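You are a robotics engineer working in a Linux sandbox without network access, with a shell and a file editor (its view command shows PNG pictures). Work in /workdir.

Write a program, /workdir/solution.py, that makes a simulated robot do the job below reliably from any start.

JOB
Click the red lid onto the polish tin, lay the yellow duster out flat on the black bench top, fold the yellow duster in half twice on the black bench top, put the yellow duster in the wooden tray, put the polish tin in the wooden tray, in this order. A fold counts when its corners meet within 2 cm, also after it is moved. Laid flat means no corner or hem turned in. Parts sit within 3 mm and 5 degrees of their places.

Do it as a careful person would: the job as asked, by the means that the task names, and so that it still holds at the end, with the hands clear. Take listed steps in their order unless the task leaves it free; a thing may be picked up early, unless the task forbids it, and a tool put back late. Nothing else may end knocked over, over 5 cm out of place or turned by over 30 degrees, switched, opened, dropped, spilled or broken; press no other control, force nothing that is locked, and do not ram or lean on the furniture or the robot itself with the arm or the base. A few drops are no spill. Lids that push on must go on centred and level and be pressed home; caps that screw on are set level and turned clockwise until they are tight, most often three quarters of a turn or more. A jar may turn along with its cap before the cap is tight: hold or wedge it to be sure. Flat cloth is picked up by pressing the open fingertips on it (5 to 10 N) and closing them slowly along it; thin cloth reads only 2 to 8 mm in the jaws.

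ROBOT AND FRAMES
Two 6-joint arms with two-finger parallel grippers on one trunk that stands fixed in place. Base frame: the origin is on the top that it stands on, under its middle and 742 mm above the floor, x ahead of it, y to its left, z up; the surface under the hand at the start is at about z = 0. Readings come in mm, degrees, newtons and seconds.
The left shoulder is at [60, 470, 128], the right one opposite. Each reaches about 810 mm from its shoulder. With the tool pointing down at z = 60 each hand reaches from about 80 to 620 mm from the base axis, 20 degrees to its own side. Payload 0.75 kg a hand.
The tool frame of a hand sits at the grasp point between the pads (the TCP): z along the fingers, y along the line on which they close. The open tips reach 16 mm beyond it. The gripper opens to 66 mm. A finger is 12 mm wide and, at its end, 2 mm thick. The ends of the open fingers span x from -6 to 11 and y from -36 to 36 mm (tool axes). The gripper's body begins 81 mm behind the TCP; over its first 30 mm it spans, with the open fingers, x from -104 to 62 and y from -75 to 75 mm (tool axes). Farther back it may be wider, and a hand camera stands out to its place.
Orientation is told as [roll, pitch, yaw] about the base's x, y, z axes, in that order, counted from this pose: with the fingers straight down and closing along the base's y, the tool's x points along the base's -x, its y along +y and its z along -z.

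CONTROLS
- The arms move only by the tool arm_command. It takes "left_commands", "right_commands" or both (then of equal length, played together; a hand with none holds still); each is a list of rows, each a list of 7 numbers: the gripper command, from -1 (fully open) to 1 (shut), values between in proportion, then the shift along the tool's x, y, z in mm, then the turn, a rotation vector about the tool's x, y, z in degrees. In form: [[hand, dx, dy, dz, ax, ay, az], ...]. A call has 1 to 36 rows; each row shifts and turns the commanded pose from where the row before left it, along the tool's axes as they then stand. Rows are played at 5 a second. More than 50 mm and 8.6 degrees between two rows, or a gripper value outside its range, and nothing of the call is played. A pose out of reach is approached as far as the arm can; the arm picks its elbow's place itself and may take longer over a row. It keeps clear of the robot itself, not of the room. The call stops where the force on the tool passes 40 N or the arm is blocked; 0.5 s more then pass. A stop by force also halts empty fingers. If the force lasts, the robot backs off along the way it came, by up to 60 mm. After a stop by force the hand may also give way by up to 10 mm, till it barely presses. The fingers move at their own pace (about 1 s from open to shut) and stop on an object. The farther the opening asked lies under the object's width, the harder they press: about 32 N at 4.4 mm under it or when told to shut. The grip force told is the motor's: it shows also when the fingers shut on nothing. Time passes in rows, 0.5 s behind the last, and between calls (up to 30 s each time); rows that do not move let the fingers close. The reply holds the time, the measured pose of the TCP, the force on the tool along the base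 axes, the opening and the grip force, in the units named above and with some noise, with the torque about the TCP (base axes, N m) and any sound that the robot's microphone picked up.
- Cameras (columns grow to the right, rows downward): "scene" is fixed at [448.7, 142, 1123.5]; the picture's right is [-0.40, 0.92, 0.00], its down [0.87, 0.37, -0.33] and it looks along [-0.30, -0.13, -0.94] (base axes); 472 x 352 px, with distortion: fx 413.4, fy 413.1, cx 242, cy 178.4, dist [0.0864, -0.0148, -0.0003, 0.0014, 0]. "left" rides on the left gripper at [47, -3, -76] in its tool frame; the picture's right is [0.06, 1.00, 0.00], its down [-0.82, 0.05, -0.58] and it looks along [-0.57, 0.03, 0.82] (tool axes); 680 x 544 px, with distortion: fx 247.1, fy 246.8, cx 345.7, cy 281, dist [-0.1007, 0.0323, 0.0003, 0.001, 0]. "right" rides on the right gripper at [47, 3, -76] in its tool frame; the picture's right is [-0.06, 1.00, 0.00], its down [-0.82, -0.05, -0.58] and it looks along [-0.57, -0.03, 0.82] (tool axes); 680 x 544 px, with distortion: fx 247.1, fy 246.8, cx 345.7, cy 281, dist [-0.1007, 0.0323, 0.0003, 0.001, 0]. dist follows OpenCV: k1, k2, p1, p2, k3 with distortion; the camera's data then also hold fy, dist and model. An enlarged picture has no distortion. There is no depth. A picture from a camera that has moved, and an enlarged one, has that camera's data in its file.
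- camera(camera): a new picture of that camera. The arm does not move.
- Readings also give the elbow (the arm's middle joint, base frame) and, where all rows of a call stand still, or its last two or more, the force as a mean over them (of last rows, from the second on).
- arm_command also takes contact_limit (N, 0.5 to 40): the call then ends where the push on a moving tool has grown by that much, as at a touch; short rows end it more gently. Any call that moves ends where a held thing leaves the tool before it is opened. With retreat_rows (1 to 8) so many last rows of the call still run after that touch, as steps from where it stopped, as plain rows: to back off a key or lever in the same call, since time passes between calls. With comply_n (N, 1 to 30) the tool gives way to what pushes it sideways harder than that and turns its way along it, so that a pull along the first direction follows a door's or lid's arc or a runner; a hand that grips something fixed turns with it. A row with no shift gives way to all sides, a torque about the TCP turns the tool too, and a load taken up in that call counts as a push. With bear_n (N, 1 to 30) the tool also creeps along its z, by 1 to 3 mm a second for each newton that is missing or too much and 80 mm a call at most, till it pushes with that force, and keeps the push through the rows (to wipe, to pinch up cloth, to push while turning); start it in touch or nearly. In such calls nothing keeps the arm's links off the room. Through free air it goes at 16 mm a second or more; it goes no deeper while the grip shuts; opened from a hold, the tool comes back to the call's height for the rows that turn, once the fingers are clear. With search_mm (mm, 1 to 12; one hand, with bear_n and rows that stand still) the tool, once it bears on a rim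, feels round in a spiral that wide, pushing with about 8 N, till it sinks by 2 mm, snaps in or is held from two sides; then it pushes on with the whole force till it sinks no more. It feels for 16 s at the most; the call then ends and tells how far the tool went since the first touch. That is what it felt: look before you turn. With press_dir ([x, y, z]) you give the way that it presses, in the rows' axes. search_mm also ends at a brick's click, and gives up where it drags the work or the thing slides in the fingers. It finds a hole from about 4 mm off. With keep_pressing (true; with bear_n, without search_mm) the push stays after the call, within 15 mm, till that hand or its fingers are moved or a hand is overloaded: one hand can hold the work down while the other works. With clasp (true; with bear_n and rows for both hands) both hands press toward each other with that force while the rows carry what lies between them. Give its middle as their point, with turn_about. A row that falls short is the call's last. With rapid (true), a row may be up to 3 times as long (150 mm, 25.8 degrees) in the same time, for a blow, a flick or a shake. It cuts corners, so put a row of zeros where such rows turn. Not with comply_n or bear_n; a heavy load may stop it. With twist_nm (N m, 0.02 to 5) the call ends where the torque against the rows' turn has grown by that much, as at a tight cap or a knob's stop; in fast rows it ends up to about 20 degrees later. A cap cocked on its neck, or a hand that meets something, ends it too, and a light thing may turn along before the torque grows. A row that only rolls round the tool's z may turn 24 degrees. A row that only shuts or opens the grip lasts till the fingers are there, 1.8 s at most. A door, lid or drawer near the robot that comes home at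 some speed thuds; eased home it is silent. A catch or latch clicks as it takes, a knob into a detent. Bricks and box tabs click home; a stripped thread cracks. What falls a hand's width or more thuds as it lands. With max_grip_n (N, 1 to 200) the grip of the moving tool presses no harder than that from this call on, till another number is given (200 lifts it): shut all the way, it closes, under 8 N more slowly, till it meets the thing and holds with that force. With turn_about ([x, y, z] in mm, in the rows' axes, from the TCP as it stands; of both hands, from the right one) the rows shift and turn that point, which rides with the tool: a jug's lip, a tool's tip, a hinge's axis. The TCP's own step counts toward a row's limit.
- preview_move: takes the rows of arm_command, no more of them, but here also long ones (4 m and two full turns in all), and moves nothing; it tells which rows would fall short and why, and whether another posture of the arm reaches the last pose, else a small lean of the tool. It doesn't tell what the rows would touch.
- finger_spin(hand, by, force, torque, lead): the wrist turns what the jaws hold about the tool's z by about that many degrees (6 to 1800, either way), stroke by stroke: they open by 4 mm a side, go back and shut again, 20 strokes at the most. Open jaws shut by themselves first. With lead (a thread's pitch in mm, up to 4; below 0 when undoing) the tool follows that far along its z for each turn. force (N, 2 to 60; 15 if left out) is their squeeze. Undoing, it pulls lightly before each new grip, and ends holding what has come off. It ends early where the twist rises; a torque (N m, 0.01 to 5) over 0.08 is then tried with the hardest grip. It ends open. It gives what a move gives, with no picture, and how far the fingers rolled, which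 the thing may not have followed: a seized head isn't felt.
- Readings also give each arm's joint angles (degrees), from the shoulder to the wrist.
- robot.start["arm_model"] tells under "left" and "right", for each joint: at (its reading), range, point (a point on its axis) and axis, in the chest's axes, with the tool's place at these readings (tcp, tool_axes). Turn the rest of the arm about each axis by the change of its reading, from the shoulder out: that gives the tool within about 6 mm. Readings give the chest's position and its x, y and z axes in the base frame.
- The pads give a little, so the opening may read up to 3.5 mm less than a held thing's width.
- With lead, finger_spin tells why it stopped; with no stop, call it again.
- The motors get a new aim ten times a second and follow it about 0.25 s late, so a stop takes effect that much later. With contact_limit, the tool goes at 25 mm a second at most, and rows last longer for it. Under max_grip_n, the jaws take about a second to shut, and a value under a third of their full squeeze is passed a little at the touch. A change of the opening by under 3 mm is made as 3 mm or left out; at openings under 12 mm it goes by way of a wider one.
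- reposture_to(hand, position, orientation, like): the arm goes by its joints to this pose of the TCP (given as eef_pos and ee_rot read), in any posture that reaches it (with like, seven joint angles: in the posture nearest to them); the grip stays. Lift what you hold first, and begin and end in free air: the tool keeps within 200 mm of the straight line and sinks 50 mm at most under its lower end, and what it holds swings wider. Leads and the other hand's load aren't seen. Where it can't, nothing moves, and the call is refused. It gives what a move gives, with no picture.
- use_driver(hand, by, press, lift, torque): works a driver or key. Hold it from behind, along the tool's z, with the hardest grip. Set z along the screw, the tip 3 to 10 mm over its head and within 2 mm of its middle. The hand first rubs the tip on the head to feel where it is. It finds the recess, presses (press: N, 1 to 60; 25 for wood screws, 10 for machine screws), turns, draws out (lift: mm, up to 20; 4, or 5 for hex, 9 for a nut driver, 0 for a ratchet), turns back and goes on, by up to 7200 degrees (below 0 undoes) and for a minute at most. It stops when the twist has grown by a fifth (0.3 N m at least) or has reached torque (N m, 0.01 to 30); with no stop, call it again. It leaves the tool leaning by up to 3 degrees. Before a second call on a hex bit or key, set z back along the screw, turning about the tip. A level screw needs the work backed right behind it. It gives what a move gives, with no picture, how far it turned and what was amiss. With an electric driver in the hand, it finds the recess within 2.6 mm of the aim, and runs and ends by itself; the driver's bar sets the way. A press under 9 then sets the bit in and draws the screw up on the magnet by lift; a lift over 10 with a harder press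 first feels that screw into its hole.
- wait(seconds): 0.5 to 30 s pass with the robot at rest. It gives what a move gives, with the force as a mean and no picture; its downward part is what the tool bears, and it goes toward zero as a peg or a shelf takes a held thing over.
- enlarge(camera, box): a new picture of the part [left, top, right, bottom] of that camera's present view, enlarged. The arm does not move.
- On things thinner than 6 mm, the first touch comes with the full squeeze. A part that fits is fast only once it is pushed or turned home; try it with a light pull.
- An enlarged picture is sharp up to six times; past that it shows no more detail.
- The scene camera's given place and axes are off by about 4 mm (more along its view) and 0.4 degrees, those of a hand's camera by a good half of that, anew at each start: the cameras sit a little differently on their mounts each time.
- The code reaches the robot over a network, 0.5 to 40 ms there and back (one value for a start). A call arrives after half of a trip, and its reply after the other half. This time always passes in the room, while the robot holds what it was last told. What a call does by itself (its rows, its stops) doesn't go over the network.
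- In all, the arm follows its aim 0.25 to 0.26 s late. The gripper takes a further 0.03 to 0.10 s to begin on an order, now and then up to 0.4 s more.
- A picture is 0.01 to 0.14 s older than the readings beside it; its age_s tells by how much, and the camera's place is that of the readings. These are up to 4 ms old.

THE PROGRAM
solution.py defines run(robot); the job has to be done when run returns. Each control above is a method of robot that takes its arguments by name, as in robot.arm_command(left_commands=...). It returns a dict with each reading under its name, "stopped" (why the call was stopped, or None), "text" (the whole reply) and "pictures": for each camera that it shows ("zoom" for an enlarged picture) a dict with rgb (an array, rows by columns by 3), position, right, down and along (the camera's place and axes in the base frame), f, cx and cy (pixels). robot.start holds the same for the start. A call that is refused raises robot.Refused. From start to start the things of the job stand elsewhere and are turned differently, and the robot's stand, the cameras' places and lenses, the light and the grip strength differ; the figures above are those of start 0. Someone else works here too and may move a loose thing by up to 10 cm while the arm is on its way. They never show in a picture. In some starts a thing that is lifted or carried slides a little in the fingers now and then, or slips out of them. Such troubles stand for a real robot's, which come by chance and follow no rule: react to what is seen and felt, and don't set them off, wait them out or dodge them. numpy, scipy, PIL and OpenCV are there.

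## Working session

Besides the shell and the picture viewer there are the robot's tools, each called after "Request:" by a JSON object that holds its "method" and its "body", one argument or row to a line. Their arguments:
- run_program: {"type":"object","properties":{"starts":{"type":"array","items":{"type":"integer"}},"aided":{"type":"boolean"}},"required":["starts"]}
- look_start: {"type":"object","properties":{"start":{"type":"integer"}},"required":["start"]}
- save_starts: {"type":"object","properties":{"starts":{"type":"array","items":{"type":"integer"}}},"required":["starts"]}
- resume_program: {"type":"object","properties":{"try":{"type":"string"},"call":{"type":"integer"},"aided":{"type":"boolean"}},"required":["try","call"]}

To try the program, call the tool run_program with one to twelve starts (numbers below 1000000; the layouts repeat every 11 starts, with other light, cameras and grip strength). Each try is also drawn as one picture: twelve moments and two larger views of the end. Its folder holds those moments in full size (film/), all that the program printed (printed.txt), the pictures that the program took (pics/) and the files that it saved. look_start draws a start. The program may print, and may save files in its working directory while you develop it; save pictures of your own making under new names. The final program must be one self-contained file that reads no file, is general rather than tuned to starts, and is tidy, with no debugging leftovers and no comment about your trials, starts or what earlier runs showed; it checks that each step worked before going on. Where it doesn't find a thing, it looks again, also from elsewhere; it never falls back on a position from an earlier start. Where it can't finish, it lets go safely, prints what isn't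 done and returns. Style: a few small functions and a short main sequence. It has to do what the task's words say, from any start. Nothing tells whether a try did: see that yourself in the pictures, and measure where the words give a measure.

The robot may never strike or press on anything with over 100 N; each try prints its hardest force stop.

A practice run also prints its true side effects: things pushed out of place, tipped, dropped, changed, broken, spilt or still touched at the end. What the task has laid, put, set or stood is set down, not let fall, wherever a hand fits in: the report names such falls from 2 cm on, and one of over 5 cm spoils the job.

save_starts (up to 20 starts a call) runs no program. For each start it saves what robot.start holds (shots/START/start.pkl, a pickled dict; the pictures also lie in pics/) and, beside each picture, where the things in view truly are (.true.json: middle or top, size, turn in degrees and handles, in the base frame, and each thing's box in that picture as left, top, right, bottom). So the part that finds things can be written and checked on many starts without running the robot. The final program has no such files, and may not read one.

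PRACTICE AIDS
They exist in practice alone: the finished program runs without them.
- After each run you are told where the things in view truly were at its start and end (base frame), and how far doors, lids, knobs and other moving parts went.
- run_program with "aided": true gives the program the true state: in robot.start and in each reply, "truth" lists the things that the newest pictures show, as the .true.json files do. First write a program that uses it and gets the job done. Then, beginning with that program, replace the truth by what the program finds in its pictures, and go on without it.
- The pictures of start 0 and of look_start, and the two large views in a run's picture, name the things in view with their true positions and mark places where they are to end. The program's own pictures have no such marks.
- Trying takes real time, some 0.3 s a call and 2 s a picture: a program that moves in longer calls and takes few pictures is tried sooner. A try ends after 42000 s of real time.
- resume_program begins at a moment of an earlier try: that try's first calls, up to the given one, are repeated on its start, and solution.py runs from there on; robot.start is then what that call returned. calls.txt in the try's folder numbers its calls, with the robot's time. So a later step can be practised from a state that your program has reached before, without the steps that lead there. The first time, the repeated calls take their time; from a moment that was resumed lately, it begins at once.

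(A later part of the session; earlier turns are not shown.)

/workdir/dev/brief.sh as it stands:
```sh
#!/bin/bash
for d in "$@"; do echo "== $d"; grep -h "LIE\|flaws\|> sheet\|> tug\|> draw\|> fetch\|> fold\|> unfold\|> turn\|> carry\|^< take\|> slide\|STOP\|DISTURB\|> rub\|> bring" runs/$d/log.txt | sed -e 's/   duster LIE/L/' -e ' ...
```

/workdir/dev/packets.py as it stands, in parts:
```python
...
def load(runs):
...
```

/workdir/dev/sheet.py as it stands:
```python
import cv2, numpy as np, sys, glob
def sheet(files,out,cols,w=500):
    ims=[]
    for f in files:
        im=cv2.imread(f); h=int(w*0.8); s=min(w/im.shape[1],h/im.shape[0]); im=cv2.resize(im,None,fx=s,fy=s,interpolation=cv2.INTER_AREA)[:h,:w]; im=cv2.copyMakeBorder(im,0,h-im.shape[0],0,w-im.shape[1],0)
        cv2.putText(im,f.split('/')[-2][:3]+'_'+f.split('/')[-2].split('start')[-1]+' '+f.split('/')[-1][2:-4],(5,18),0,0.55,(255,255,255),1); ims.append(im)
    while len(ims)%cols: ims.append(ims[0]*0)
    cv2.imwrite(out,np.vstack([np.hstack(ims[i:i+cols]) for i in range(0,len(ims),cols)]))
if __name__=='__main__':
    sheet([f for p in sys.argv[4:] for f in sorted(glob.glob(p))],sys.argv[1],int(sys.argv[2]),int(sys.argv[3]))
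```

```bash
cd /workdir; dev/brief.sh 060_start223 060_start240 060_start227 060_start220 060_start228 | cut -c1-230
```

```text
== 060_start223

L 1 t=116 0.128 frame=[152.8 112.4] open 0.18 top 63.0 pairs 129 all 214 xy 214
L 2 t=116 0.124 frame=[150.5 110.8] open 0.18 top 63.0 pairs 129 all 214 xy 214 | > fetch . 15
L 3 t=146 0.334 frame=[155.8 313.1] open 0.36 top 50.0 pairs 121 all 279 xy 279 | > draw_out . [240. -10.   0.]
L 4 t=175 0.370 frame=[188.6 300.7] open 0.38 top 50.0 pairs 180 all 245 xy 245 | > sheet -x twist -45 length 310
L 5 t=220 0.592 frame=[324.1 199.8] open 0.6 top 33.0 pairs 171 all 303 xy 303 | > sheet +x twist 11 length 305
L 6 t=250 0.950 frame=[318.5 311.9] open 0.94 top 32.0 pairs 282 all 428 xy 428 | [(392,-28,14,T),(78,-25,36,F),(75,-339,5,T),(389,-342,37,F)] | > sheet *x twist -89 length 250
L 7 t=291 0.757 frame=[314.7 250.8] open 0.79 top 11.0 pairs 263 all 400 xy 395 | > tug left
L 8 t=308 1.006 frame=[320.1 319.6] open 1.0 top 19.0 pairs 307 all 443 xy 443 | [(390,10,8,T),(77,33,-2,T),(54,-279,12,F),(367,-302,6,T)] | > sheet *x twist -86 length 311
L 9 t=341 0.783 frame=[315.9 264.2] open 0.82 top 12.0 pairs 276 all 394 xy 390 | > tug left
L 10 t=358 1.006 frame=[320.1 319.2] open 0.99 top 10.0 pairs 306 all 447 xy 447 | [(387,-6,1,T),(73,1,11,F),(65,-312,0,T),(378,-320,6,T)] | > sheet *x twist 1 length 311
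L 11 t=390 0.830 frame=[265.5 318.3] open 0.87 top 10.0 pairs 272 all 410 xy 407 | > tug left
L 12 t=406 1.008 frame=[320.8 318.5] open 1.0 top 10.0 pairs 305 all 442 xy 442 | [(389,-22,6,T),(75,-11,11,F),(65,-325,0,T),(378,-335,6,T)] | > sheet *x twist -88 length 311
L 13 t=439 0.784 frame=[318. 261.] open 0.82 top 9.0 pairs 261 all 411 xy 408 | > tug left
L 14 t=457 1.011 frame=[320.1 319.1] open 1.0 top 8.0 pairs 309 all 445 xy 445 | [(382,-8,13,F),(68,-4,-1,T),(64,-318,3,T),(378,-322,4,T)] | > sheet *x twist -89 length 311
L 15 t=494 0.836 frame=[319.4 274.5] open 0.85 top 9.0 pairs 275 all 417 xy 415 | > tug left
L 16 t=512 1.014 frame=[320.4 319.2] open 1.0 top 8.0 pairs 313 all 445 xy 445 | [(386,-20,2,T),(72,-14,4,T),(65,-328,-1,T),(379,-334,13,F)] | > sheet *x twist -89 length 311
L 17 t=544 0.789 frame=[319.  265.2] open 0.82 top 9.0 pairs 253 all 404 xy 401 | > tug left
L 18 t=561 1.013 frame=[320.5 318.9] open 1.0 top 8.0 pairs 306 all 442 xy 442 | [(388,-25,5,T),(75,-2,-2,T),(51,-315,12,F),(365,-338,5,T)] | > sheet *x twist -86 length 311
L 19 t=595 0.794 frame=[317.1 270.2] open 0.83 top 7.0 pairs 277 all 390 xy 382 | > tug left
L 20 t=612 0.998 frame=[319.9 320.2] open 0.99 top 9.0 pairs 304 all 447 xy 447 | [(392,-13,1,T),(78,3,36,F),(61,-309,1,T),(374,-327,7,T)] | > sheet *x twist 3 length 311
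L 21 t=644 0.832 frame=[318.7 269.9] open 0.86 top 7.0 pairs 280 all 409 xy 405 | > tug left
L 22 t=662 0.998 frame=[320.1 319. ] open 0.99 top 10.0 pairs 300 all 441 xy 441 | [(389,-23,6,T),(76,-7,36,F),(60,-320,0,T),(373,-336,6,T)] | > sheet *x twist 3 length 311
L 23 t=694 0.839 frame=[317.7 275.6] open 0.87 top 8.0 pairs 289 all 412 xy 409 | > tug left
L 24 t=712 0.998 frame=[320.3 319.1] open 0.99 top 9.0 pairs 299 all 443 xy 443 | [(391,-22,5,T),(77,-5,36,F),(61,-319,0,T),(374,-335,9,T)] | > sheet *x twist -87 length 311
L 25 t=751 0.793 frame=[320. 253.] open 0.82 top 8.0 pairs 256 all 406 xy 401 | > tug left
L 26 t=768 1.009 frame=[320.8 318.9] open 1.0 top 10.0 pairs 309 all 446 xy 446 | [(389,-27,15,F),(75,-14,-3,T),(63,-328,5,T),(376,-341,1,T)] | > sheet *x twist -88 length 311
L 27 t=797 0.979 frame=[316.9 319.5] open 0.97 top 13.0 pairs 308 all 436 xy 436 | [(364,-300,2,T),(352,13,33,F),(38,0,10,T),(50,-312,5,T)] | > sheet *x twist -2 length 311
L 28 t=829 0.833 frame=[318.7 275.8] open 0.85 top 17.0 pairs 268 all 410 xy 408 | > tug left
L 29 t=846 0.992 frame=[320.5 318.3] open 0.98 top 14.0 pairs 308 all 442 xy 442 | [(384,-21,31,F),(70,-16,-2,T),(66,-330,6,T),(380,-335,4,T)] | > sheet *x twist -89 length 311
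L 30 t=875 0.978 frame=[318.6 319. ] open 0.96 top 15.0 pairs 307 all 444 xy 444 | [(377,-306,4,T),(363,7,43,F),(49,-6,0,T),(63,-320,6,T)] | > sheet *x twist -3 length 311

== 060_start240

L 1 t=100 0.175 frame=[226.3 122.1] open 0.2 top 60.0 pairs 137 all 229 xy 229
L 2 t=100 0.170 frame=[223.1 120.1] open 0.2 top 60.0 pairs 137 all 229 xy 229 | > fetch . 15
L 3 t=128 0.347 frame=[383.  147.4] open 0.37 top 35.0 pairs 265 all 384 xy 384 | > sheet -x twist 18 length 287
L 4 t=161 0.594 frame=[307.4 280.3] open 0.62 top 28.0 pairs 270 all 407 xy 407 | > sheet +x twist 27 length 311
L 5 t=185 0.599 frame=[310.  277.1] open 0.62 top 28.0 pairs 260 all 409 xy 409 | > sheet +x twist 26 length 311 |    STOP t=204 stopped in row 3 (right hand): the force on the tool passed its limit at 44 N (the readings are from 
L 6 t=209 0.604 frame=[315.1 273.7] open 0.62 top 27.0 pairs 253 all 409 xy 409 | > sheet +x twist 26 length 311 |    STOP t=227 stopped in row 6 (right hand): the force on the tool passed its limit at 50 N (the readings are from 
L 7 t=233 0.598 frame=[316.8 267.9] open 0.62 top 27.0 pairs 243 all 410 xy 410 | > sheet +x twist 30 length 252
L 8 t=258 0.594 frame=[315.8 267.8] open 0.62 top 27.0 pairs 230 all 410 xy 410 | > sheet +x twist -60 length 212
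L 9 t=298 0.616 frame=[269.9 301.1] open 0.63 top 38.0 pairs 187 all 395 xy 395 | > sheet -x twist 7 length 197
L 10 t=335 0.665 frame=[303.3 249.3] open 0.68 top 26.0 pairs 201 all 339 xy 339 | > tug left
L 11 t=352 0.682 frame=[248.7 313.5] open 0.69 top 26.0 pairs 199 all 332 xy 332 | > sheet -x twist -89 length 279
L 12 t=382 0.658 frame=[313.2 247. ] open 0.67 top 25.0 pairs 170 all 328 xy 328 | > sheet -x twist 83 length 307 | > sheet -x twist -94 length 255 | > sheet +x twist 86 length 255
L 13 t=423 0.689 frame=[264.6 294.6] open 0.69 top 35.0 pairs 270 all 367 xy 367 | > tug left
L 14 t=440 0.754 frame=[267.5 308.9] open 0.76 top 25.0 pairs 277 all 377 xy 377 | > sheet -x twist 4 length 231
L 15 t=484 0.743 frame=[304.3 284.2] open 0.77 top 32.0 pairs 282 all 368 xy 368 | > tug left
L 16 t=501 0.770 frame=[288.4 301.8] open 0.78 top 28.0 pairs 287 all 356 xy 356 | > sheet +x twist 5 length 260
L 17 t=533 0.833 frame=[306.5 311. ] open 0.83 top 33.0 pairs 286 all 363 xy 363 | > sheet -x twist 5 length 311
L 18 t=571 0.859 frame=[312.1 304.2] open 0.87 top 28.0 pairs 264 all 354 xy 354 | > sheet *x twist -9 length 214
L 19 t=611 0.702 frame=[295.7 267.1] open 0.74 top 26.0 pairs 236 all 346 xy 341 | > tug left
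L 20 t=628 0.847 frame=[317.  283.1] open 0.85 top 21.0 pairs 257 all 400 xy 400 | > sheet -x twist 1 length 277
L 21 t=667 0.828 frame=[317.8 282.3] open 0.84 top 29.0 pairs 251 all 402 xy 402 | > tug left
L 22 t=683 0.841 frame=[317.6 281. ] open 0.84 top 28.0 pairs 257 all 401 xy 401 | > sheet *x twist -90 length 244
L 23 t=723 0.541 frame=[290.5 212.9] open 0.59 top 26.0 pairs 197 all 343 xy 332 | > tug left
L 24 t=742 0.934 frame=[311.  316.2] open 0.94 top 16.0 pairs 304 all 416 xy 416 | [(383,-27,10,T),(70,-8,7,T),(51,-321,11,T),(364,-340,25,F)] | > tug right
L 25 t=753 0.941 frame=[314.1 313.2] open 0.95 top 16.0 pairs 303 all 419 xy 419 | [(375,-36,11,T),(61,-15,8,T),(41,-329,8,T),(354,-349,25,F)] | > sheet *x twist -85 length 308
L 26 t=792 0.740 frame=[301.6 259.6] open 0.8 top 17.0 pairs 252 all 373 xy 369 | > tug left
L 27 t=809 0.939 frame=[317.9 306.3] open 0.96 top 17.0 pairs 303 all 419 xy 419 | [(379,-333,13,T),(379,-19,10,T),(65,-20,7,T),(65,-334,23,F)] | > tug right
L 28 t=822 0.949 frame=[315.  314.6] open 0.96 top 16.0 pairs 299 all 422 xy 422 | [(388,-342,6,T),(386,-28,12,T),(72,-29,11,T),(74,-343,25,F)] | > sheet *x twist -92 length 295
L 29 t=861 0.735 frame=[313.3 257.9] open 0.79 top 19.0 pairs 259 all 377 xy 366 | > tug left
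L 30 t=880 0.998 frame=[319.2 316.4] open 0.98 top 13.0 pairs 311 all 446 xy 446 | [(383,-302,5,T),(382,11,4,T),(68,11,17,F),(69,-302,-1,T)] | > sheet *x twist -0 length 311

== 060_start227

L 1 t=110 0.225 frame=[222.5 151.6] open 0.23 top 64.0 pairs 128 all 226 xy 226
L 2 t=110 0.218 frame=[219.9 149.1] open 0.23 top 64.0 pairs 128 all 226 xy 226 | > fetch . 15
L 3 t=137 0.215 frame=[281.1 119. ] open 0.23 top 43.0 pairs 149 all 286 xy 285 | > draw_out . [240.  10.   0.]
L 4 t=170 0.386 frame=[359.6 176.9] open 0.4 top 43.0 pairs 167 all 357 xy 357 | > sheet +x twist 6 length 316
L 5 t=201 0.475 frame=[240.3 319.5] open 0.48 top 35.0 pairs 221 all 337 xy 336 | > sheet -x twist 61 length 230
L 6 t=239 0.617 frame=[310.3 244.8] open 0.63 top 34.0 pairs 190 all 356 xy 356 | > tug left
L 7 t=256 0.630 frame=[249.8 307.5] open 0.64 top 31.0 pairs 194 all 362 xy 362 | > sheet +x twist -72 length 311
L 8 t=288 0.527 frame=[220.6 290.5] open 0.53 top 38.0 pairs 191 all 321 xy 319 | > sheet -x twist -15 length 209
L 9 t=326 0.843 frame=[310.3 311.5] open 0.85 top 29.0 pairs 267 all 370 xy 370 | > sheet *x twist 9 length 301
L 10 t=358 0.935 frame=[314.7 311.6] open 0.93 top 19.0 pairs 298 all 431 xy 431 | [(474,10,15,T),(470,324,35,F),(156,320,7,T),(160,6,17,T)] | > tug left
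L 11 t=375 0.986 frame=[317.3 315.8] open 0.98 top 14.0 pairs 310 all 445 xy 445 | [(383,7,6,T),(380,321,11,T),(66,319,2,T),(69,5,7,T)] | > tug left
L 12 t=385 0.992 frame=[318.2 314.9] open 1.0 top 9.0 pairs 313 all 444 xy 444 | [(389,14,6,T),(383,328,4,T),(69,321,2,T),(75,8,7,T)] | > fold_once . 0
L 13 t=421 0.501 frame=[158.7 321.6] open 0.51 top 16.0 pairs 13 all 317 xy 317 | > fold_again . 0
L 14 t=456 0.478 frame=[306.3 160.6] open 0.5 top 17.0 pairs 17 all 308 xy 308 | > fold_again . 4
L 15 t=491 0.449 frame=[295.  166.5] open 0.46 top 33.0 pairs 17 all 275 xy 275 | > fold_again . 8
L 16 t=527 0.250 frame=[162.2 165.3] open 0.26 top 27.0 pairs 39 all 46 xy 46
L 17 t=569 0.271 frame=[171.2 171.6] open 0.28 top 23.0 pairs 36 all 42 xy 42 | > unfold
L 18 t=569 0.273 frame=[171.9 172.4] open 0.28 top 23.0 pairs 36 all 42 xy 42 | > sheet +x twist -5 length 169
L 19 t=603 0.254 frame=[168.5 197.7] open 0.28 top 33.0 pairs 117 all 150 xy 150 | > sheet +x twist -6 length 164
L 20 t=641 0.286 frame=[164.  253.5] open 0.31 top 35.0 pairs 169 all 242 xy 242 | > sheet +x twist 3 length 153
L 21 t=673 0.228 frame=[179.8 174. ] open 0.25 top 43.0 pairs 123 all 138 xy 138 | > draw_out . [0. 0. 0.]
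L 22 t=706 0.227 frame=[184.3 154.1] open 0.24 top 44.0 pairs 84 all 126 xy 126 | > tug left
L 23 t=720 0.294 frame=[241.6 151.4] open 0.31 top 39.0 pairs 150 all 196 xy 196 | > draw_out . [360. 410.   0.]
L 24 t=752 0.448 frame=[340.8 194.9] open 0.46 top 34.0 pairs 132 all 284 xy 282 | > tug left
L 25 t=771 0.448 frame=[347.4 189.2] open 0.46 top 31.0 pairs 130 all 288 xy 286 | > sheet -x twist -4 length 208
L 26 t=804 0.762 frame=[274.5 309.4] open 0.77 top 30.0 pairs 249 all 357 xy 357 | > sheet -x twist -88 length 266
L 27 t=837 0.819 frame=[310. 296.] open 0.83 top 28.0 pairs 283 all 421 xy 421 | > sheet *x twist 86 length 273
L 28 t=876 0.930 frame=[313.2 315.5] open 0.93 top 21.0 pairs 292 all 426 xy 426 | [(481,19,17,F),(443,330,40,F),(132,293,7,T),(169,-18,24,F)] | > tug left
L 29 t=893 0.983 frame=[316.8 317. ] open 0.98 top 12.0 pairs 309 all 433 xy 433 | [(386,-17,14,T),(381,296,25,F),(67,291,2,T),(72,-22,5,T)] | > tug right

== 060_start220

L 1 t=104 0.167 frame=[137.  160.6] open 0.23 top 84.0 pairs 142 all 241 xy 241
L 2 t=104 0.162 frame=[134.9 158.1] open 0.23 top 84.0 pairs 142 all 241 xy 241 | > fetch . 15
L 3 t=131 0.247 frame=[158.7 249.8] open 0.29 top 53.0 pairs 164 all 219 xy 219 | > draw_out . [240. -10.   0.]
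L 4 t=159 0.380 frame=[181.4 293.3] open 0.41 top 40.0 pairs 187 all 275 xy 275 | > sheet +x twist -16 length 246
L 5 t=192 0.594 frame=[286.  312.3] open 0.61 top 41.0 pairs 299 all 356 xy 356 | > sheet -x twist -43 length 311
L 6 t=225 0.952 frame=[314.9 314.5] open 0.96 top 21.0 pairs 292 all 431 xy 431 | [(413,-52,4,T),(101,-22,32,T),(71,-335,15,T),(383,-365,8,T)] | > tug left
L 7 t=242 0.978 frame=[315.6 316.9] open 0.98 top 13.0 pairs 302 all 436 xy 436 | [(373,-315,7,T),(349,-2,4,T),(36,-26,25,F),(60,-339,10,T)] | > sheet *x twist -94 length 311
L 8 t=282 0.740 frame=[315.1 241. ] open 0.78 top 9.0 pairs 254 all 396 xy 390 | > tug left
L 9 t=300 0.998 frame=[317.5 319.1] open 1.0 top 9.0 pairs 313 all 446 xy 446 | [(383,-8,12,T),(69,-7,-1,T),(69,-321,4,T),(383,-322,5,T)] | > tug left
L 10 t=315 1.003 frame=[318.2 317.8] open 1.0 top 7.0 pairs 312 all 445 xy 445 | [(386,-317,4,T),(383,-3,7,T),(69,-7,0,T),(73,-321,3,T)] | > fold_once . 0
L 11 t=352 0.500 frame=[318.9 159. ] open 0.51 top 15.0 pairs 10 all 313 xy 313 | > turn_over . 0 | > slide right [314.2 -95.4   0. ] [352.2 -99.5   0. ] -3.0057189564505196
L 12 t=367 0.487 frame=[158.4 311.3] open 0.51 top 15.0 pairs 10 all 314 xy 314 | < take_by_faces T
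L 13 t=394 0.256 frame=[161.5 160.8] open 0.27 top 22.0 pairs 10 all 20 xy 19 | > slide right [176.4 -87.    0. ] [352.2  15.    0. ] -8.402328459720147
L 14 t=411 0.255 frame=[160.9 161.2] open 0.27 top 18.0 pairs 10 all 19 xy 19 | > carry_by_faces . | < take_by_faces T
L 15 t=441 0.262 frame=[172.7 185.4] open 0.28 top 40.0 pairs 47 all 79 xy 79 | > unfold
L 16 t=441 0.263 frame=[173.6 185.3] open 0.28 top 40.0 pairs 47 all 79 xy 79 | > sheet +x twist -4 length 145
L 17 t=479 0.275 frame=[187.2 217.1] open 0.3 top 35.0 pairs 73 all 163 xy 161 | > sheet +x twist -14 length 150
L 18 t=519 0.216 frame=[149.  209.3] open 0.24 top 45.0 pairs 92 all 159 xy 158 | > sheet +x twist 6 length 151
L 19 t=555 0.282 frame=[207.2 202.6] open 0.3 top 48.0 pairs 104 all 198 xy 197 | > draw_out . [0. 0. 0.]
L 20 t=586 0.353 frame=[179.8 285.2] open 0.37 top 36.0 pairs 183 all 279 xy 279 | > sheet +x twist -9 length 271
L 21 t=621 0.396 frame=[180.9 291.3] open 0.44 top 41.0 pairs 209 all 259 xy 258 | > draw_out . [ 366.  -161.6    0. ]
L 22 t=650 0.366 frame=[166.  291.3] open 0.39 top 52.0 pairs 85 all 259 xy 259 | > tug right
L 23 t=663 0.460 frame=[201.  291.9] open 0.48 top 45.0 pairs 94 all 265 xy 265 | > sheet +x twist -22 length 235
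L 24 t=696 0.559 frame=[312.7 200.6] open 0.57 top 36.0 pairs 137 all 309 xy 309 | > tug left
L 25 t=714 0.611 frame=[314.  224.9] open 0.62 top 32.0 pairs 158 all 308 xy 308 | > sheet -x twist 5 length 272 |    STOP t=731 stopped in row 3 (left hand): the held thing left the tool; the commanded pose is now the measured on
L 26 t=739 0.615 frame=[316.6 222.6] open 0.63 top 33.0 pairs 158 all 311 xy 311 | > sheet -x twist 2 length 279
L 27 t=771 0.928 frame=[313.3 314.3] open 0.93 top 23.0 pairs 300 all 429 xy 429 | [(398,-24,15,T),(84,-12,19,T),(73,-326,62,F),(386,-337,2,T)] | > sheet *x twist -91 length 306
L 28 t=813 0.750 frame=[312.8 251.5] open 0.79 top 24.0 pairs 257 all 387 xy 379 | > tug left
L 29 t=831 0.993 frame=[317.4 317.7] open 0.99 top 24.0 pairs 306 all 444 xy 444 | [(380,-7,4,T),(66,-6,23,F),(65,-320,2,T),(379,-321,9,T)] | > sheet *x twist 0 length 311
L 30 t=863 0.815 frame=[264.5 314.9] open 0.85 top 23.0 pairs 270 all 411 xy 408 | > tug left
L 31 t=880 0.996 frame=[318.4 316.3] open 1.0 top 23.0 pairs 303 all 441 xy 441 | [(380,-319,8,T),(368,-6,9,T),(54,-18,19,F),(67,-332,0,T)] | > sheet *x twist -92 length 311

== 060_start228

L 1 t=105 0.106 frame=[197.3  99.4] open 0.2 top 68.0 pairs 132 all 222 xy 222
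L 2 t=105 0.103 frame=[194.4  98. ] open 0.2 top 68.0 pairs 132 all 222 xy 222 | > fetch . 15
L 3 t=132 0.347 frame=[356.3 151.4] open 0.37 top 34.0 pairs 204 all 355 xy 355 | > draw_out . [240. -10.   0.]
L 4 t=166 0.443 frame=[186.2 361.6] open 0.46 top 31.0 pairs 182 all 322 xy 322 | > sheet +x twist -39 length 231
L 5 t=199 0.417 frame=[231.7 254.2] open 0.43 top 44.0 pairs 177 all 271 xy 271 | > draw_out . [ 366.  -141.3    0. ]
L 6 t=230 0.302 frame=[133.5 344.3] open 0.33 top 39.0 pairs 174 all 323 xy 323 | > tug right
L 7 t=246 0.338 frame=[143.6 376.6] open 0.37 top 36.0 pairs 195 all 365 xy 365 | > sheet +x twist -25 length 294
L 8 t=278 0.388 frame=[307.6 226.1] open 0.41 top 40.0 pairs 204 all 363 xy 363 | > tug left
L 9 t=297 0.310 frame=[175.4 358.8] open 0.37 top 39.0 pairs 224 all 363 xy 363 | > draw_out . [ 366.  -173.2    0. ]
L 10 t=333 0.349 frame=[142.6 389.6] open 0.38 top 51.0 pairs 231 all 395 xy 395 | > sheet +x twist -19 length 305
L 11 t=365 0.399 frame=[375.1 171.9] open 0.43 top 27.0 pairs 216 all 376 xy 376 | > draw_out . [ 366.  -178.6    0. ]
L 12 t=395 0.422 frame=[183.9 376.7] open 0.44 top 41.0 pairs 260 all 365 xy 363 | > tug right
L 13 t=409 0.535 frame=[242.3 330.1] open 0.54 top 42.0 pairs 272 all 371 xy 370 | > sheet -x twist 41 length 151
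L 14 t=435 0.506 frame=[228.1 345.3] open 0.51 top 30.0 pairs 267 all 365 xy 364 | > sheet +x twist -13 length 287
L 15 t=468 0.419 frame=[201.9 346.6] open 0.44 top 37.0 pairs 266 all 355 xy 355 | > sheet -x twist 56 length 139 |    STOP t=500 stopped in row 4 (left hand): the arm was blocked (arm near the robot's body); the commanded pose is
L 16 t=504 0.572 frame=[316.  211.7] open 0.6 top 39.0 pairs 179 all 350 xy 349 | > sheet -x twist -93 length 311
L 17 t=544 0.963 frame=[315.6 313.8] open 0.97 top 21.0 pairs 289 all 436 xy 436 | [(397,-19,3,T),(83,-18,23,F),(82,-332,11,T),(396,-333,23,F)] | > tug right
L 18 t=554 0.968 frame=[317.4 313.5] open 0.97 top 21.0 pairs 289 all 443 xy 443 | [(397,-19,2,T),(83,-18,23,F),(82,-332,5,T),(396,-333,23,F)] | > sheet *x twist 1 length 285
L 19 t=587 0.821 frame=[272.8 314.4] open 0.86 top 11.0 pairs 288 all 424 xy 423 | > tug left
L 20 t=604 0.982 frame=[316.1 317.9] open 0.98 top 18.0 pairs 296 all 440 xy 440 | [(387,-23,7,T),(74,-16,16,F),(67,-330,1,T),(381,-337,22,T)] | > tug right
L 21 t=614 0.986 frame=[314.6 318.3] open 0.99 top 12.0 pairs 295 all 441 xy 441 | [(409,-49,7,T),(96,-27,15,F),(74,-341,1,T),(387,-363,19,T)] | > tug right
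L 22 t=624 0.983 frame=[314.7 317. ] open 0.99 top 12.0 pairs 294 all 440 xy 440 | [(428,-76,8,T),(116,-40,15,F),(80,-352,1,T),(392,-388,20,T)] | > sheet *x twist -83 length 311
L 23 t=658 0.761 frame=[316.2 256.4] open 0.81 top 12.0 pairs 246 all 413 xy 410 | > tug left
L 24 t=675 0.982 frame=[319.1 315.7] open 0.99 top 12.0 pairs 299 all 444 xy 444 | [(385,-20,15,T),(72,7,0,T),(43,-304,21,T),(356,-333,5,T)] | > tug left
L 25 t=690 0.967 frame=[311.3 318.4] open 0.97 top 16.0 pairs 310 all 432 xy 432 | [(383,-19,3,T),(71,16,7,T),(36,-295,14,T),(348,-331,9,T)] | > fold_once . 0
L 26 t=726 0.499 frame=[319.1 158.4] open 0.51 top 19.0 pairs 30 all 311 xy 311 | > turn_over . 0 | > slide right [313.4 -98.9   0. ] [ 351.2 -101.1    0. ] -1.584933204004667
L 27 t=739 0.482 frame=[157.5 316. ] open 0.51 top 17.0 pairs 34 all 308 xy 308 | < take_by_faces T
L 28 t=765 0.249 frame=[159.5 159.3] open 0.26 top 21.0 pairs 42 all 50 xy 50 | > slide right [172.2 -94.8   0. ] [351.2  10.    0. ] -7.506093598623006
L 29 t=783 0.246 frame=[158.9 158. ] open 0.27 top 21.0 pairs 42 all 49 xy 49 | > carry_by_faces . | < take_by_faces T
L 30 t=811 0.269 frame=[178.7 177.8] open 0.28 top 37.0 pairs 32 all 84 xy 83 | > unfold
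L 31 t=811 0.271 frame=[178.8 173.8] open 0.28 top 37.0 pairs 32 all 84 xy 83 | > sheet +x twist -7 length 151
L 32 t=848 0.288 frame=[165.  275.9] open 0.32 top 48.0 pairs 95 all 239 xy 239
L 33 t=848 0.289 frame=[165.6 276.6] open 0.32 top 48.0 pairs 95 all 239 xy 239 | > draw_out . [0. 0. 0.]
L 34 t=879 0.287 frame=[185.5 200.6] open 0.31 top 44.0 pairs 144 all 170 xy 170 | > draw_out . [ 360. -410.    0.]
```

```bash
cd /workdir; python3 - <<'E'
import pickle,glob
p=sorted(glob.glob('runs/060_start223/t_*lie.pkl'))[-1]
pts,tr,cal=pickle.load(open(p,'rb'))
print(tr)
E
ls runs | tail -40; ls dev
```

```text
{'name': 'yellow duster', 'centre': [213.0, -151.0, 2.0], 'corners': [[47.0, 2.0, 2.0], [68.0, -312.0, 2.0], [375.0, -297.0, 5.0], [335.0, -19.0, 1.0]], 'top_z': 15.0, 'own_corners': [[47.0, 2.0, 2.0], [68.0, -312.0, 2.0], [375.0, -297.0, 5.0], [338.0, -30.0, 11.0]], 'lies_open': 0.96}
053_start103
053_start105
053_start107
053_start108
053_start110
053_start117
053_start200
053_start203
053_start208
053_start210
053_start212
054_start100
054_start103
054_start105
054_start107
054_start108
054_start110
054_start117
054_start200
054_start203
054_start208
054_start210
054_start212
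055_start210
056_start210
057_start210
058_start210
059_start210
060_start220
060_start221
060_start222
060_start223
060_start224
060_start225
060_start226
060_start227
060_start228
060_start229
060_start230
060_start240
ba.py
brief.sh
cached.py
caltest.py
camerr.py
devlib.py
devlib_cached.py
dry33.sh
e18.py
e19.py
e20.py
e21.py
e22.py
e23.py
e24.py
e25.py
e26.py
e27.py
e28.py
e29.py
e30.py
e31.py
e32.py
e33.py
e34.py
ed.py
fake.py
fake2.py
fake3.py
fake4.py
fit.py
fr.py
full.py
lib0.py
mont.py
o1.py
o10.py
o11.py
o12.py
o13.py
o14.py
o15.py
o16.py
o17.py
o18.py
o19.py
o2.py
o20.py
o21.py
o22.py
o23.py
o24.py
o25.py
o26.py
o27.py
o28.py
o29.py
o3.py
o30.py
o31.py
o32.py
o33.py
o34.py
o35.py
o36.py
o37.py
o38.py
o39.py
o4.py
o40.py
o41.py
o42.py
o43.py
o5.py
o6.py
o7.py
o8.py
o9.py
packets.py
seq.py
sheet.py
t1.py
tiles.py
```

```bash
cd /workdir; python3 dev/sheet.py v/a.png 4 480 $(for i in 08 10 12 14 16 18 20 22 24 26 27 29; do echo runs/060_start223/k_${i}lie.png; done); grep "LIE \(8\|10\|12\|14\|16\|18\|20\|22\|24\|26\|27\|29\) \|hang\|pinch " runs/060_start223/log.txt | cut -c1-260
```

```text
   pinch t=160 (48, 11, 0, 1.65, (0, inf), 0) True right at [ 244.6 -254.1] closing 79 lean 0 w=2.5
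   pinch t=203 (48, 11, 0, 1.65, (0, inf), 0) True left at [ 208.5 -225.5] closing 45 lean 46 w=2.5 right at [ 363.6 -409.1] closing 90 lean 0 w=1.7
   duster hang w=[2.5, 1.7] [[506, -43, 120], [458, -62, 191], [404, -295, 288], [500, -313, 169]] open 0.15 top 348.0 pairs 154 all 320 xy 272
   pinch t=235 (48, 11, 0, 1.65, (0, inf), 0) True left at [275.7 -69.1] closing 34 lean 18 w=2.0 right at [ 223.8 -314.4] closing 124 lean 12 w=3.1
   duster hang w=[2.0, 3.1] [[30, -49, 291], [4, -51, 46], [47, -346, 53], [40, -301, 297]] open 0.16 top 319.0 pairs 248 all 381 xy 298
   pinch t=273 (48, 11, 0, 1.65, (0, inf), 0) True left at [143.4 -54.3] closing -46 lean 6 w=2.5 right at [346.8 -53.8] closing -136 lean 34 w=2.0
   duster hang w=[2.5, 2.0] [[41, -241, 274], [34, -44, 258], [-16, -28, 53], [42, -276, 66]] open 0.15 top 317.0 pairs 212 all 312 xy 255
   duster LIE 8 t=308 cover=1.006 sides=[311.5 297.7 300.9 312.4] frame=[320.1 319.6] [[366, -293, 1], [384, 13, 19], [74, 40, 1], [67, -261, 10]] open 1.0 top 19.0 pairs 307 all 443 xy 443
   pinch t=323 (48, 11, 0, 1.65, (0, inf), 0) True left at [102.4  18.4] closing -4 lean 8 w=2.2 right at [356.3 -16.1] closing -139 lean 16 w=2.5
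   duster hang w=[2.2, 2.5] [[25, -296, 30], [33, -300, 272], [48, -77, 321], [30, -2, 88]] open 0.16 top 352.0 pairs 245 all 365 xy 298
   duster LIE 10 t=358 cover=1.006 sides=[300.4 311.1 306.9 311.9] frame=[320.1 319.2] [[64, -307, 1], [377, -307, 6], [390, -1, 1], [86, -3, 10]] open 0.99 top 10.0 pairs 306 all 447 xy 447
   pinch t=374 (48, 11, 0, 1.65, (0, inf), 0) True left at [363.3 -36.5] closing 44 lean 14 w=2.5 right at [ 354.8 -282.3] closing 134 lean 18 w=2.5
   duster hang w=[2.2, 2.5] [[64, -338, 48], [34, -297, 278], [42, -55, 291], [27, -43, 48]] open 0.16 top 313.0 pairs 244 all 374 xy 297
   duster LIE 12 t=406 cover=1.008 sides=[301.  309.9 300.6 311. ] frame=[320.8 318.5] [[64, -321, 1], [377, -322, 7], [389, -22, 5], [89, -17, 10]] open 1.0 top 10.0 pairs 305 all 442 xy 442
   pinch t=422 (48, 11, 0, 1.65, (0, inf), 0) True left at [104.5 -44. ] closing -27 lean 0 w=2.2 right at [357.7 -49.5] closing -137 lean 14 w=2.2
   duster hang w=[2.2, 2.2] [[-10, -30, 55], [43, -306, 31], [45, -298, 275], [46, -69, 296]] open 0.16 top 318.0 pairs 250 all 356 xy 281
   duster LIE 14 t=457 cover=1.011 sides=[315.1 306.8 308.7 299. ] frame=[320.1 319.1] [[67, 4, 3], [68, -311, 7], [377, -315, 2], [371, -19, 8]] open 1.0 top 8.0 pairs 309 all 445 xy 445
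   pinch t=477 (48, 11, 0, 1.65, (0, inf), 0) True left at [ 73.9 -33.7] closing 89 lean 10 w=1.7 right at [348.2 -37.3] closing -136 lean 16 w=2.8
   duster hang w=[1.4, 2.5] [[49, -24, 281], [-20, -51, 43], [29, -342, 50], [32, -296, 292]] open 0.18 top 314.0 pairs 249 all 394 xy 319
   duster LIE 16 t=512 cover=1.014 sides=[311.3 310.9 298.1 310.4] frame=[320.4 319.2] [[386, -16, 1], [73, -11, 7], [65, -324, 3], [368, -313, 8]] open 1.0 top 8.0 pairs 313 all 445 xy 445
   pinch t=527 (48, 11, 0, 1.65, (0, inf), 0) True left at [102.6 -37.2] closing -26 lean 0 w=2.8 right at [353.5 -43. ] closing -136 lean 16 w=2.5
   duster hang w=[2.8, 2.5] [[24, -299, 290], [32, -72, 293], [-30, -19, 76], [20, -294, 52]] open 0.16 top 333.0 pairs 238 all 357 xy 285
   duster LIE 18 t=561 cover=1.013 sides=[302.6 308.8 304.8 312.3] frame=[320.5 318.9] [[365, -327, 3], [387, -22, 5], [73, 5, 3], [67, -300, 8]] open 1.0 top 8.0 pairs 306 all 442 xy 442
   pinch t=577 (48, 11, 0, 1.65, (0, inf), 0) True left at [102.2 -14.2] closing -4 lean 2 w=2.2 right at [354.3 -47.9] closing -139 lean 16 w=2.8
   duster hang w=[2.2, 2.5] [[36, -299, 35], [33, -308, 280], [46, -78, 321], [44, -14, 88]] open 0.16 top 353.0 pairs 245 all 362 xy 294
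   duster LIE 20 t=612 cover=0.998 sides=[268.9 311.1 303.5 317.1] frame=[319.9 320.2] [[61, -305, 1], [373, -312, 5], [396, -9, 2], [110, -24, 1]] open 0.99 top 9.0 pairs 304 all 447 xy 447
   pinch t=627 (48, 11, 0, 1.65, (0, inf), 0) True left at [369.6 -44.3] closing 42 lean 16 w=2.2 right at [ 352.7 -289. ] closing 132 lean 18 w=2.2
   duster hang w=[2.2, 2.2] [[43, -339, 43], [38, -297, 280], [40, -46, 291], [36, -40, 51]] open 0.18 top 315.0 pairs 241 all 384 xy 299
   duster LIE 22 t=662 cover=0.998 sides=[270.8 311.7 300.8 312.5] frame=[320.1 319. ] [[60, -317, 1], [373, -324, 4], [390, -24, 5], [107, -34, 1]] open 0.99 top 10.0 pairs 300 all 441 xy 441
   pinch t=677 (48, 11, 0, 1.65, (0, inf), 0) True left at [364.1 -56.2] closing 42 lean 16 w=2.2 right at [ 351.8 -299.2] closing 132 lean 18 w=2.8
   duster hang w=[2.2, 2.8] [[21, -338, 35], [37, -293, 279], [40, -51, 280], [35, -38, 47]] open 0.14 top 306.0 pairs 249 all 378 xy 300
   duster LIE 24 t=712 cover=0.998 sides=[270.7 309.3 298.6 314.4] frame=[320.3 319.1] [[61, -316, 1], [373, -321, 4], [393, -23, 5], [108, -33, 1]] open 0.99 top 9.0 pairs 299 all 443 xy 443
   pinch t=733 (48, 11, 0, 1.65, (0, inf), 0) True left at [134.1 -44.9] closing -48 lean 14 w=2.8 right at [358.8 -49.1] closing -138 lean 14 w=2.5
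   duster hang w=[2.8, 2.5] [[-34, -40, 43], [32, -331, 58], [40, -310, 287], [34, -99, 253]] open 0.19 top 311.0 pairs 230 all 371 xy 298
   duster LIE 26 t=768 cover=1.009 sides=[314.6 306.9 310.1 298.7] frame=[320.8 318.9] [[75, -6, 1], [67, -321, 2], [376, -335, 5], [376, -40, 7]] open 1.0 top 10.0 pairs 309 all 446 xy 446
   pinch t=792 (48, 11, 0, 1.65, (0, inf), 0) False left at [104.  -32.7] closing -27 lean 0 w=47.6 right at [346.8 -51.8] closing -137 lean 22 w=48.2
   duster LIE 27 t=797 cover=0.979 sides=[273.2 309.6 307.1 298. ] frame=[316.9 319.5] [[47, 6, 1], [55, -305, 2], [363, -294, 5], [327, -14, 7]] open 0.97 top 13.0 pairs 308 all 436 xy 436
   pinch t=813 (51, 13, 0, 0.7, (0, inf), 0) True left at [305.4 -38. ] closing 47 lean 26 w=3.1 right at [ 336.1 -266.1] closing 137 lean 18 w=2.8
   duster hang w=[3.1, 2.8] [[32, -1, 50], [64, -301, 41], [31, -297, 278], [36, -76, 267]] open 0.17 top 306.0 pairs 239 all 374 xy 302
   duster LIE 29 t=846 cover=0.992 sides=[313.3 306.9 289.2 294.5] frame=[320.5 318.3] [[71, -8, 2], [70, -322, 2], [378, -326, 5], [365, -46, 14]] open 0.98 top 14.0 pairs 308 all 442 xy 442
   pinch t=870 (48, 11, 0, 1.65, (0, inf), 0) False left at [ 99.3 -36.3] closing -26 lean 8 w=47.9 right at [332.  -58.4] closing -136 lean 28 w=47.9
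   pinch t=892 (51, 13, 0, 0.7, (0, inf), 0) True left at [315.4 -55.3] closing 48 lean 34 w=4.2 right at [ 348.4 -269.9] closing 138 lean 20 w=3.1
   duster hang w=[4.2, 3.1] [[42, -34, 40], [77, -309, 40], [39, -291, 279], [36, -80, 258]] open 0.17 top 311.0 pairs 243 all 351 xy 277
```

View /workdir/v/a.png

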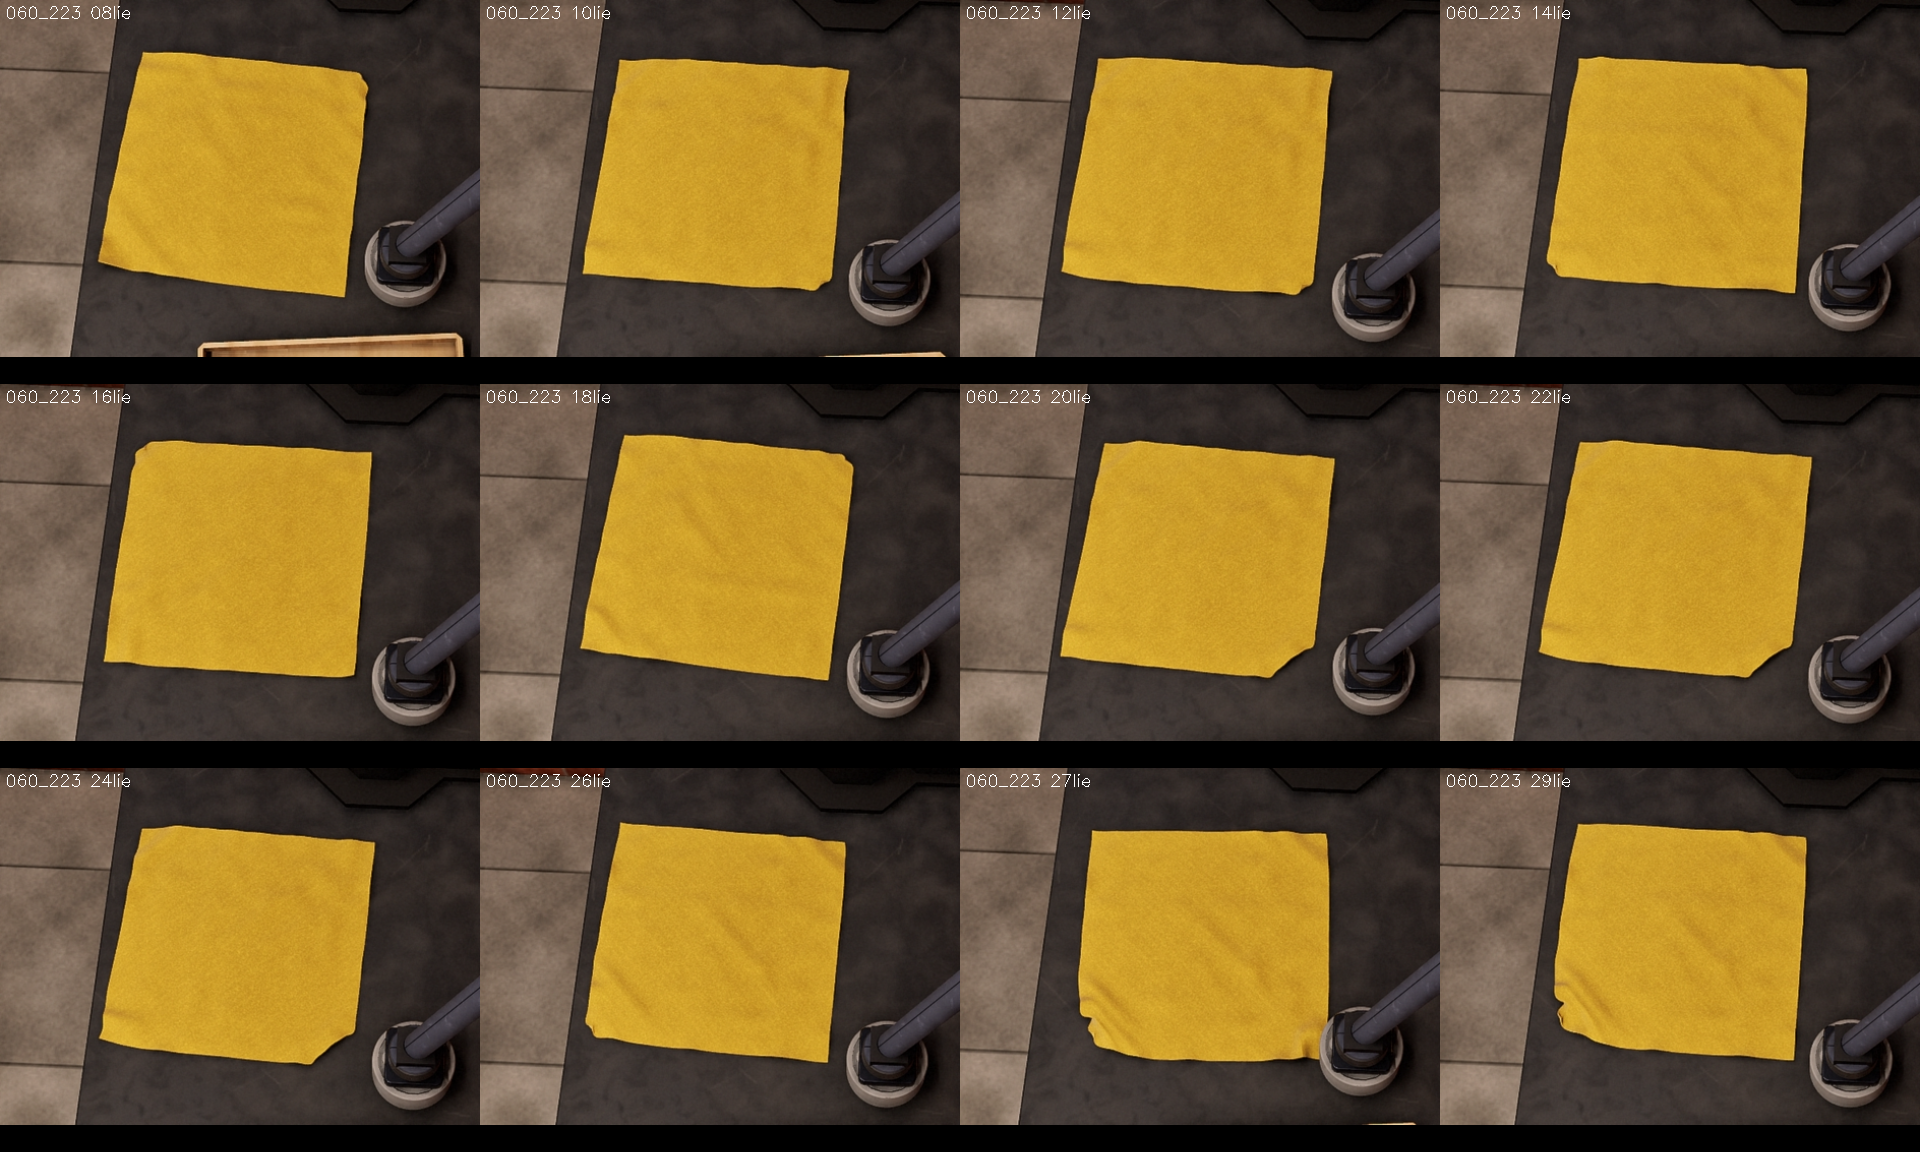

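```bash
cd /workdir; python3 dev/sheet.py v/a.png 4 480 $(for i in 24 27 28 30; do echo runs/060_start240/k_${i}lie.png; done) $(for i in 17 20 22 24; do echo runs/060_start228/k_${i}lie.png; done) $(for i in 27 29 31; do echo runs/060_start220/k_${i}lie.png; done) runs/060_start227/k_29lie.png; grep -h "LIE \(24\|27\|28\|30\) " runs/060_start240/log.txt | cut -c1-200;  grep -h "LIE \(17\|20\|22\|24\|25\) " runs/060_start228/log.txt | cut -c1-200; grep -h "LIE \(27\|29\|31\) " runs/060_start220/log.txt | cut -c1-200; grep -n "max_grip" dev/*.py old/*/*.py | head
```

```text
   duster LIE 24 t=742 cover=0.934 sides=[299.8 276.5 303.4 302.8] frame=[311.  316.2] [[72, -315, 1], [331, -323, 12], [379, -34, 1], [76, -10, 7]] open 0.94 top 16.0 pairs 304 all 416 xy 416
   duster LIE 27 t=809 cover=0.939 sides=[302.4 275.  307.1 297.1] frame=[317.9 306.3] [[64, -43, 1], [83, -306, 11], [376, -323, 2], [366, -20, 1]] open 0.96 top 17.0 pairs 303 all 419 xy 419
   duster LIE 28 t=822 cover=0.949 sides=[270.8 309.8 307.3 296.7] frame=[315.  314.6] [[76, -54, 1], [87, -312, 11], [384, -343, 2], [374, -32, 1]] open 0.96 top 16.0 pairs 299 all 422 xy 422
   duster LIE 30 t=880 cover=0.998 sides=[295.1 309.8 310.4 305.5] frame=[319.2 316.4] [[383, 9, 1], [88, -8, 13], [68, -307, 2], [379, -302, 7]] open 0.98 top 13.0 pairs 311 all 446 xy 446
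   duster LIE 17 t=544 cover=0.963 sides=[306.  282.9 298.5 286.2] frame=[315.6 313.8] [[399, -18, 4], [107, -46, 1], [95, -331, 1], [377, -306, 21]] open 0.97 top 21.0 pairs 289 all 436 xy 436
   duster LIE 20 t=604 cover=0.982 sides=[294.4 308.2 283.  306.5] frame=[316.1 317.9] [[385, -27, 7], [95, -38, 1], [70, -334, 1], [364, -308, 18]] open 0.98 top 18.0 pairs 296 all 440 xy 440
   duster LIE 22 t=624 cover=0.983 sides=[294.4 306.6 288.  305.7] frame=[314.7 317. ] [[426, -79, 5], [134, -63, 1], [83, -355, 1], [377, -361, 12]] open 0.99 top 12.0 pairs 294 all 440 xy 440
   duster LIE 24 t=675 cover=0.982 sides=[311.  286.2 297.6 305.1] frame=[319.1 315.7] [[358, -331, 5], [383, -34, 1], [74, 10, 1], [77, -289, 12]] open 0.99 top 12.0 pairs 299 all 444 xy 444
   duster LIE 25 t=690 cover=0.967 sides=[307.6 288.7 303.3 308.3] frame=[311.3 318.4] [[346, -326, 5], [387, -19, 1], [76, 11, 1], [60, -286, 16]] open 0.97 top 16.0 pairs 310 all 432 xy 432
   duster LIE 27 t=771 cover=0.928 sides=[296.  223.7 314.5 301. ] frame=[313.3 314.3] [[393, -333, 6], [134, -288, 1], [89, -31, 7], [389, -28, 1]] open 0.93 top 23.0 pairs 300 all 429 xy 429
   duster LIE 29 t=831 cover=0.993 sides=[283.7 309.2 301.5 309.2] frame=[317.4 317.7] [[66, -320, 5], [87, -29, 24], [383, -9, 3], [378, -315, 1]] open 0.99 top 24.0 pairs 306 all 444 xy 444
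   duster LIE 31 t=880 cover=0.996 sides=[306.2 289.8 309.9 298.5] frame=[318.4 316.3] [[66, -332, 4], [69, -34, 23], [369, -12, 3], [379, -315, 1]] open 1.0 top 23.0 pairs 303 all 441 xy 441
old/dev_033/e6.py:19:    rig.grip({near: 0}, max_grip_n=20); show(rig, 'shut', [near]); keep('lid3', rig.look(near)); tell(rig, 'shut'); zg = rig.pose(near)[0][2]
old/dev_033/e6.py:28:    rig.move({near: [(at(tin, 64), Rt, 0)]}, pace=15, rest=3, max_grip_n=200); fine(rig, near, (at(tin, 64), Rt))
old/dev_033/lab2.py:19:    rig.send(rows, bear_n=force, press_dir=[float(v) for v in down], max_grip_n=squeeze)
old/dev_e/e6.py:19:    rig.grip({near: 0}, max_grip_n=20); show(rig, 'shut', [near]); keep('lid3', rig.look(near)); tell(rig, 'shut'); zg = rig.pose(near)[0][2]
old/dev_e/e6.py:28:    rig.move({near: [(at(tin, 64), Rt, 0)]}, pace=15, rest=3, max_grip_n=200); fine(rig, near, (at(tin, 64), Rt))
old/dev_e/lab2.py:19:    rig.send(rows, bear_n=force, press_dir=[float(v) for v in down], max_grip_n=squeeze)
```

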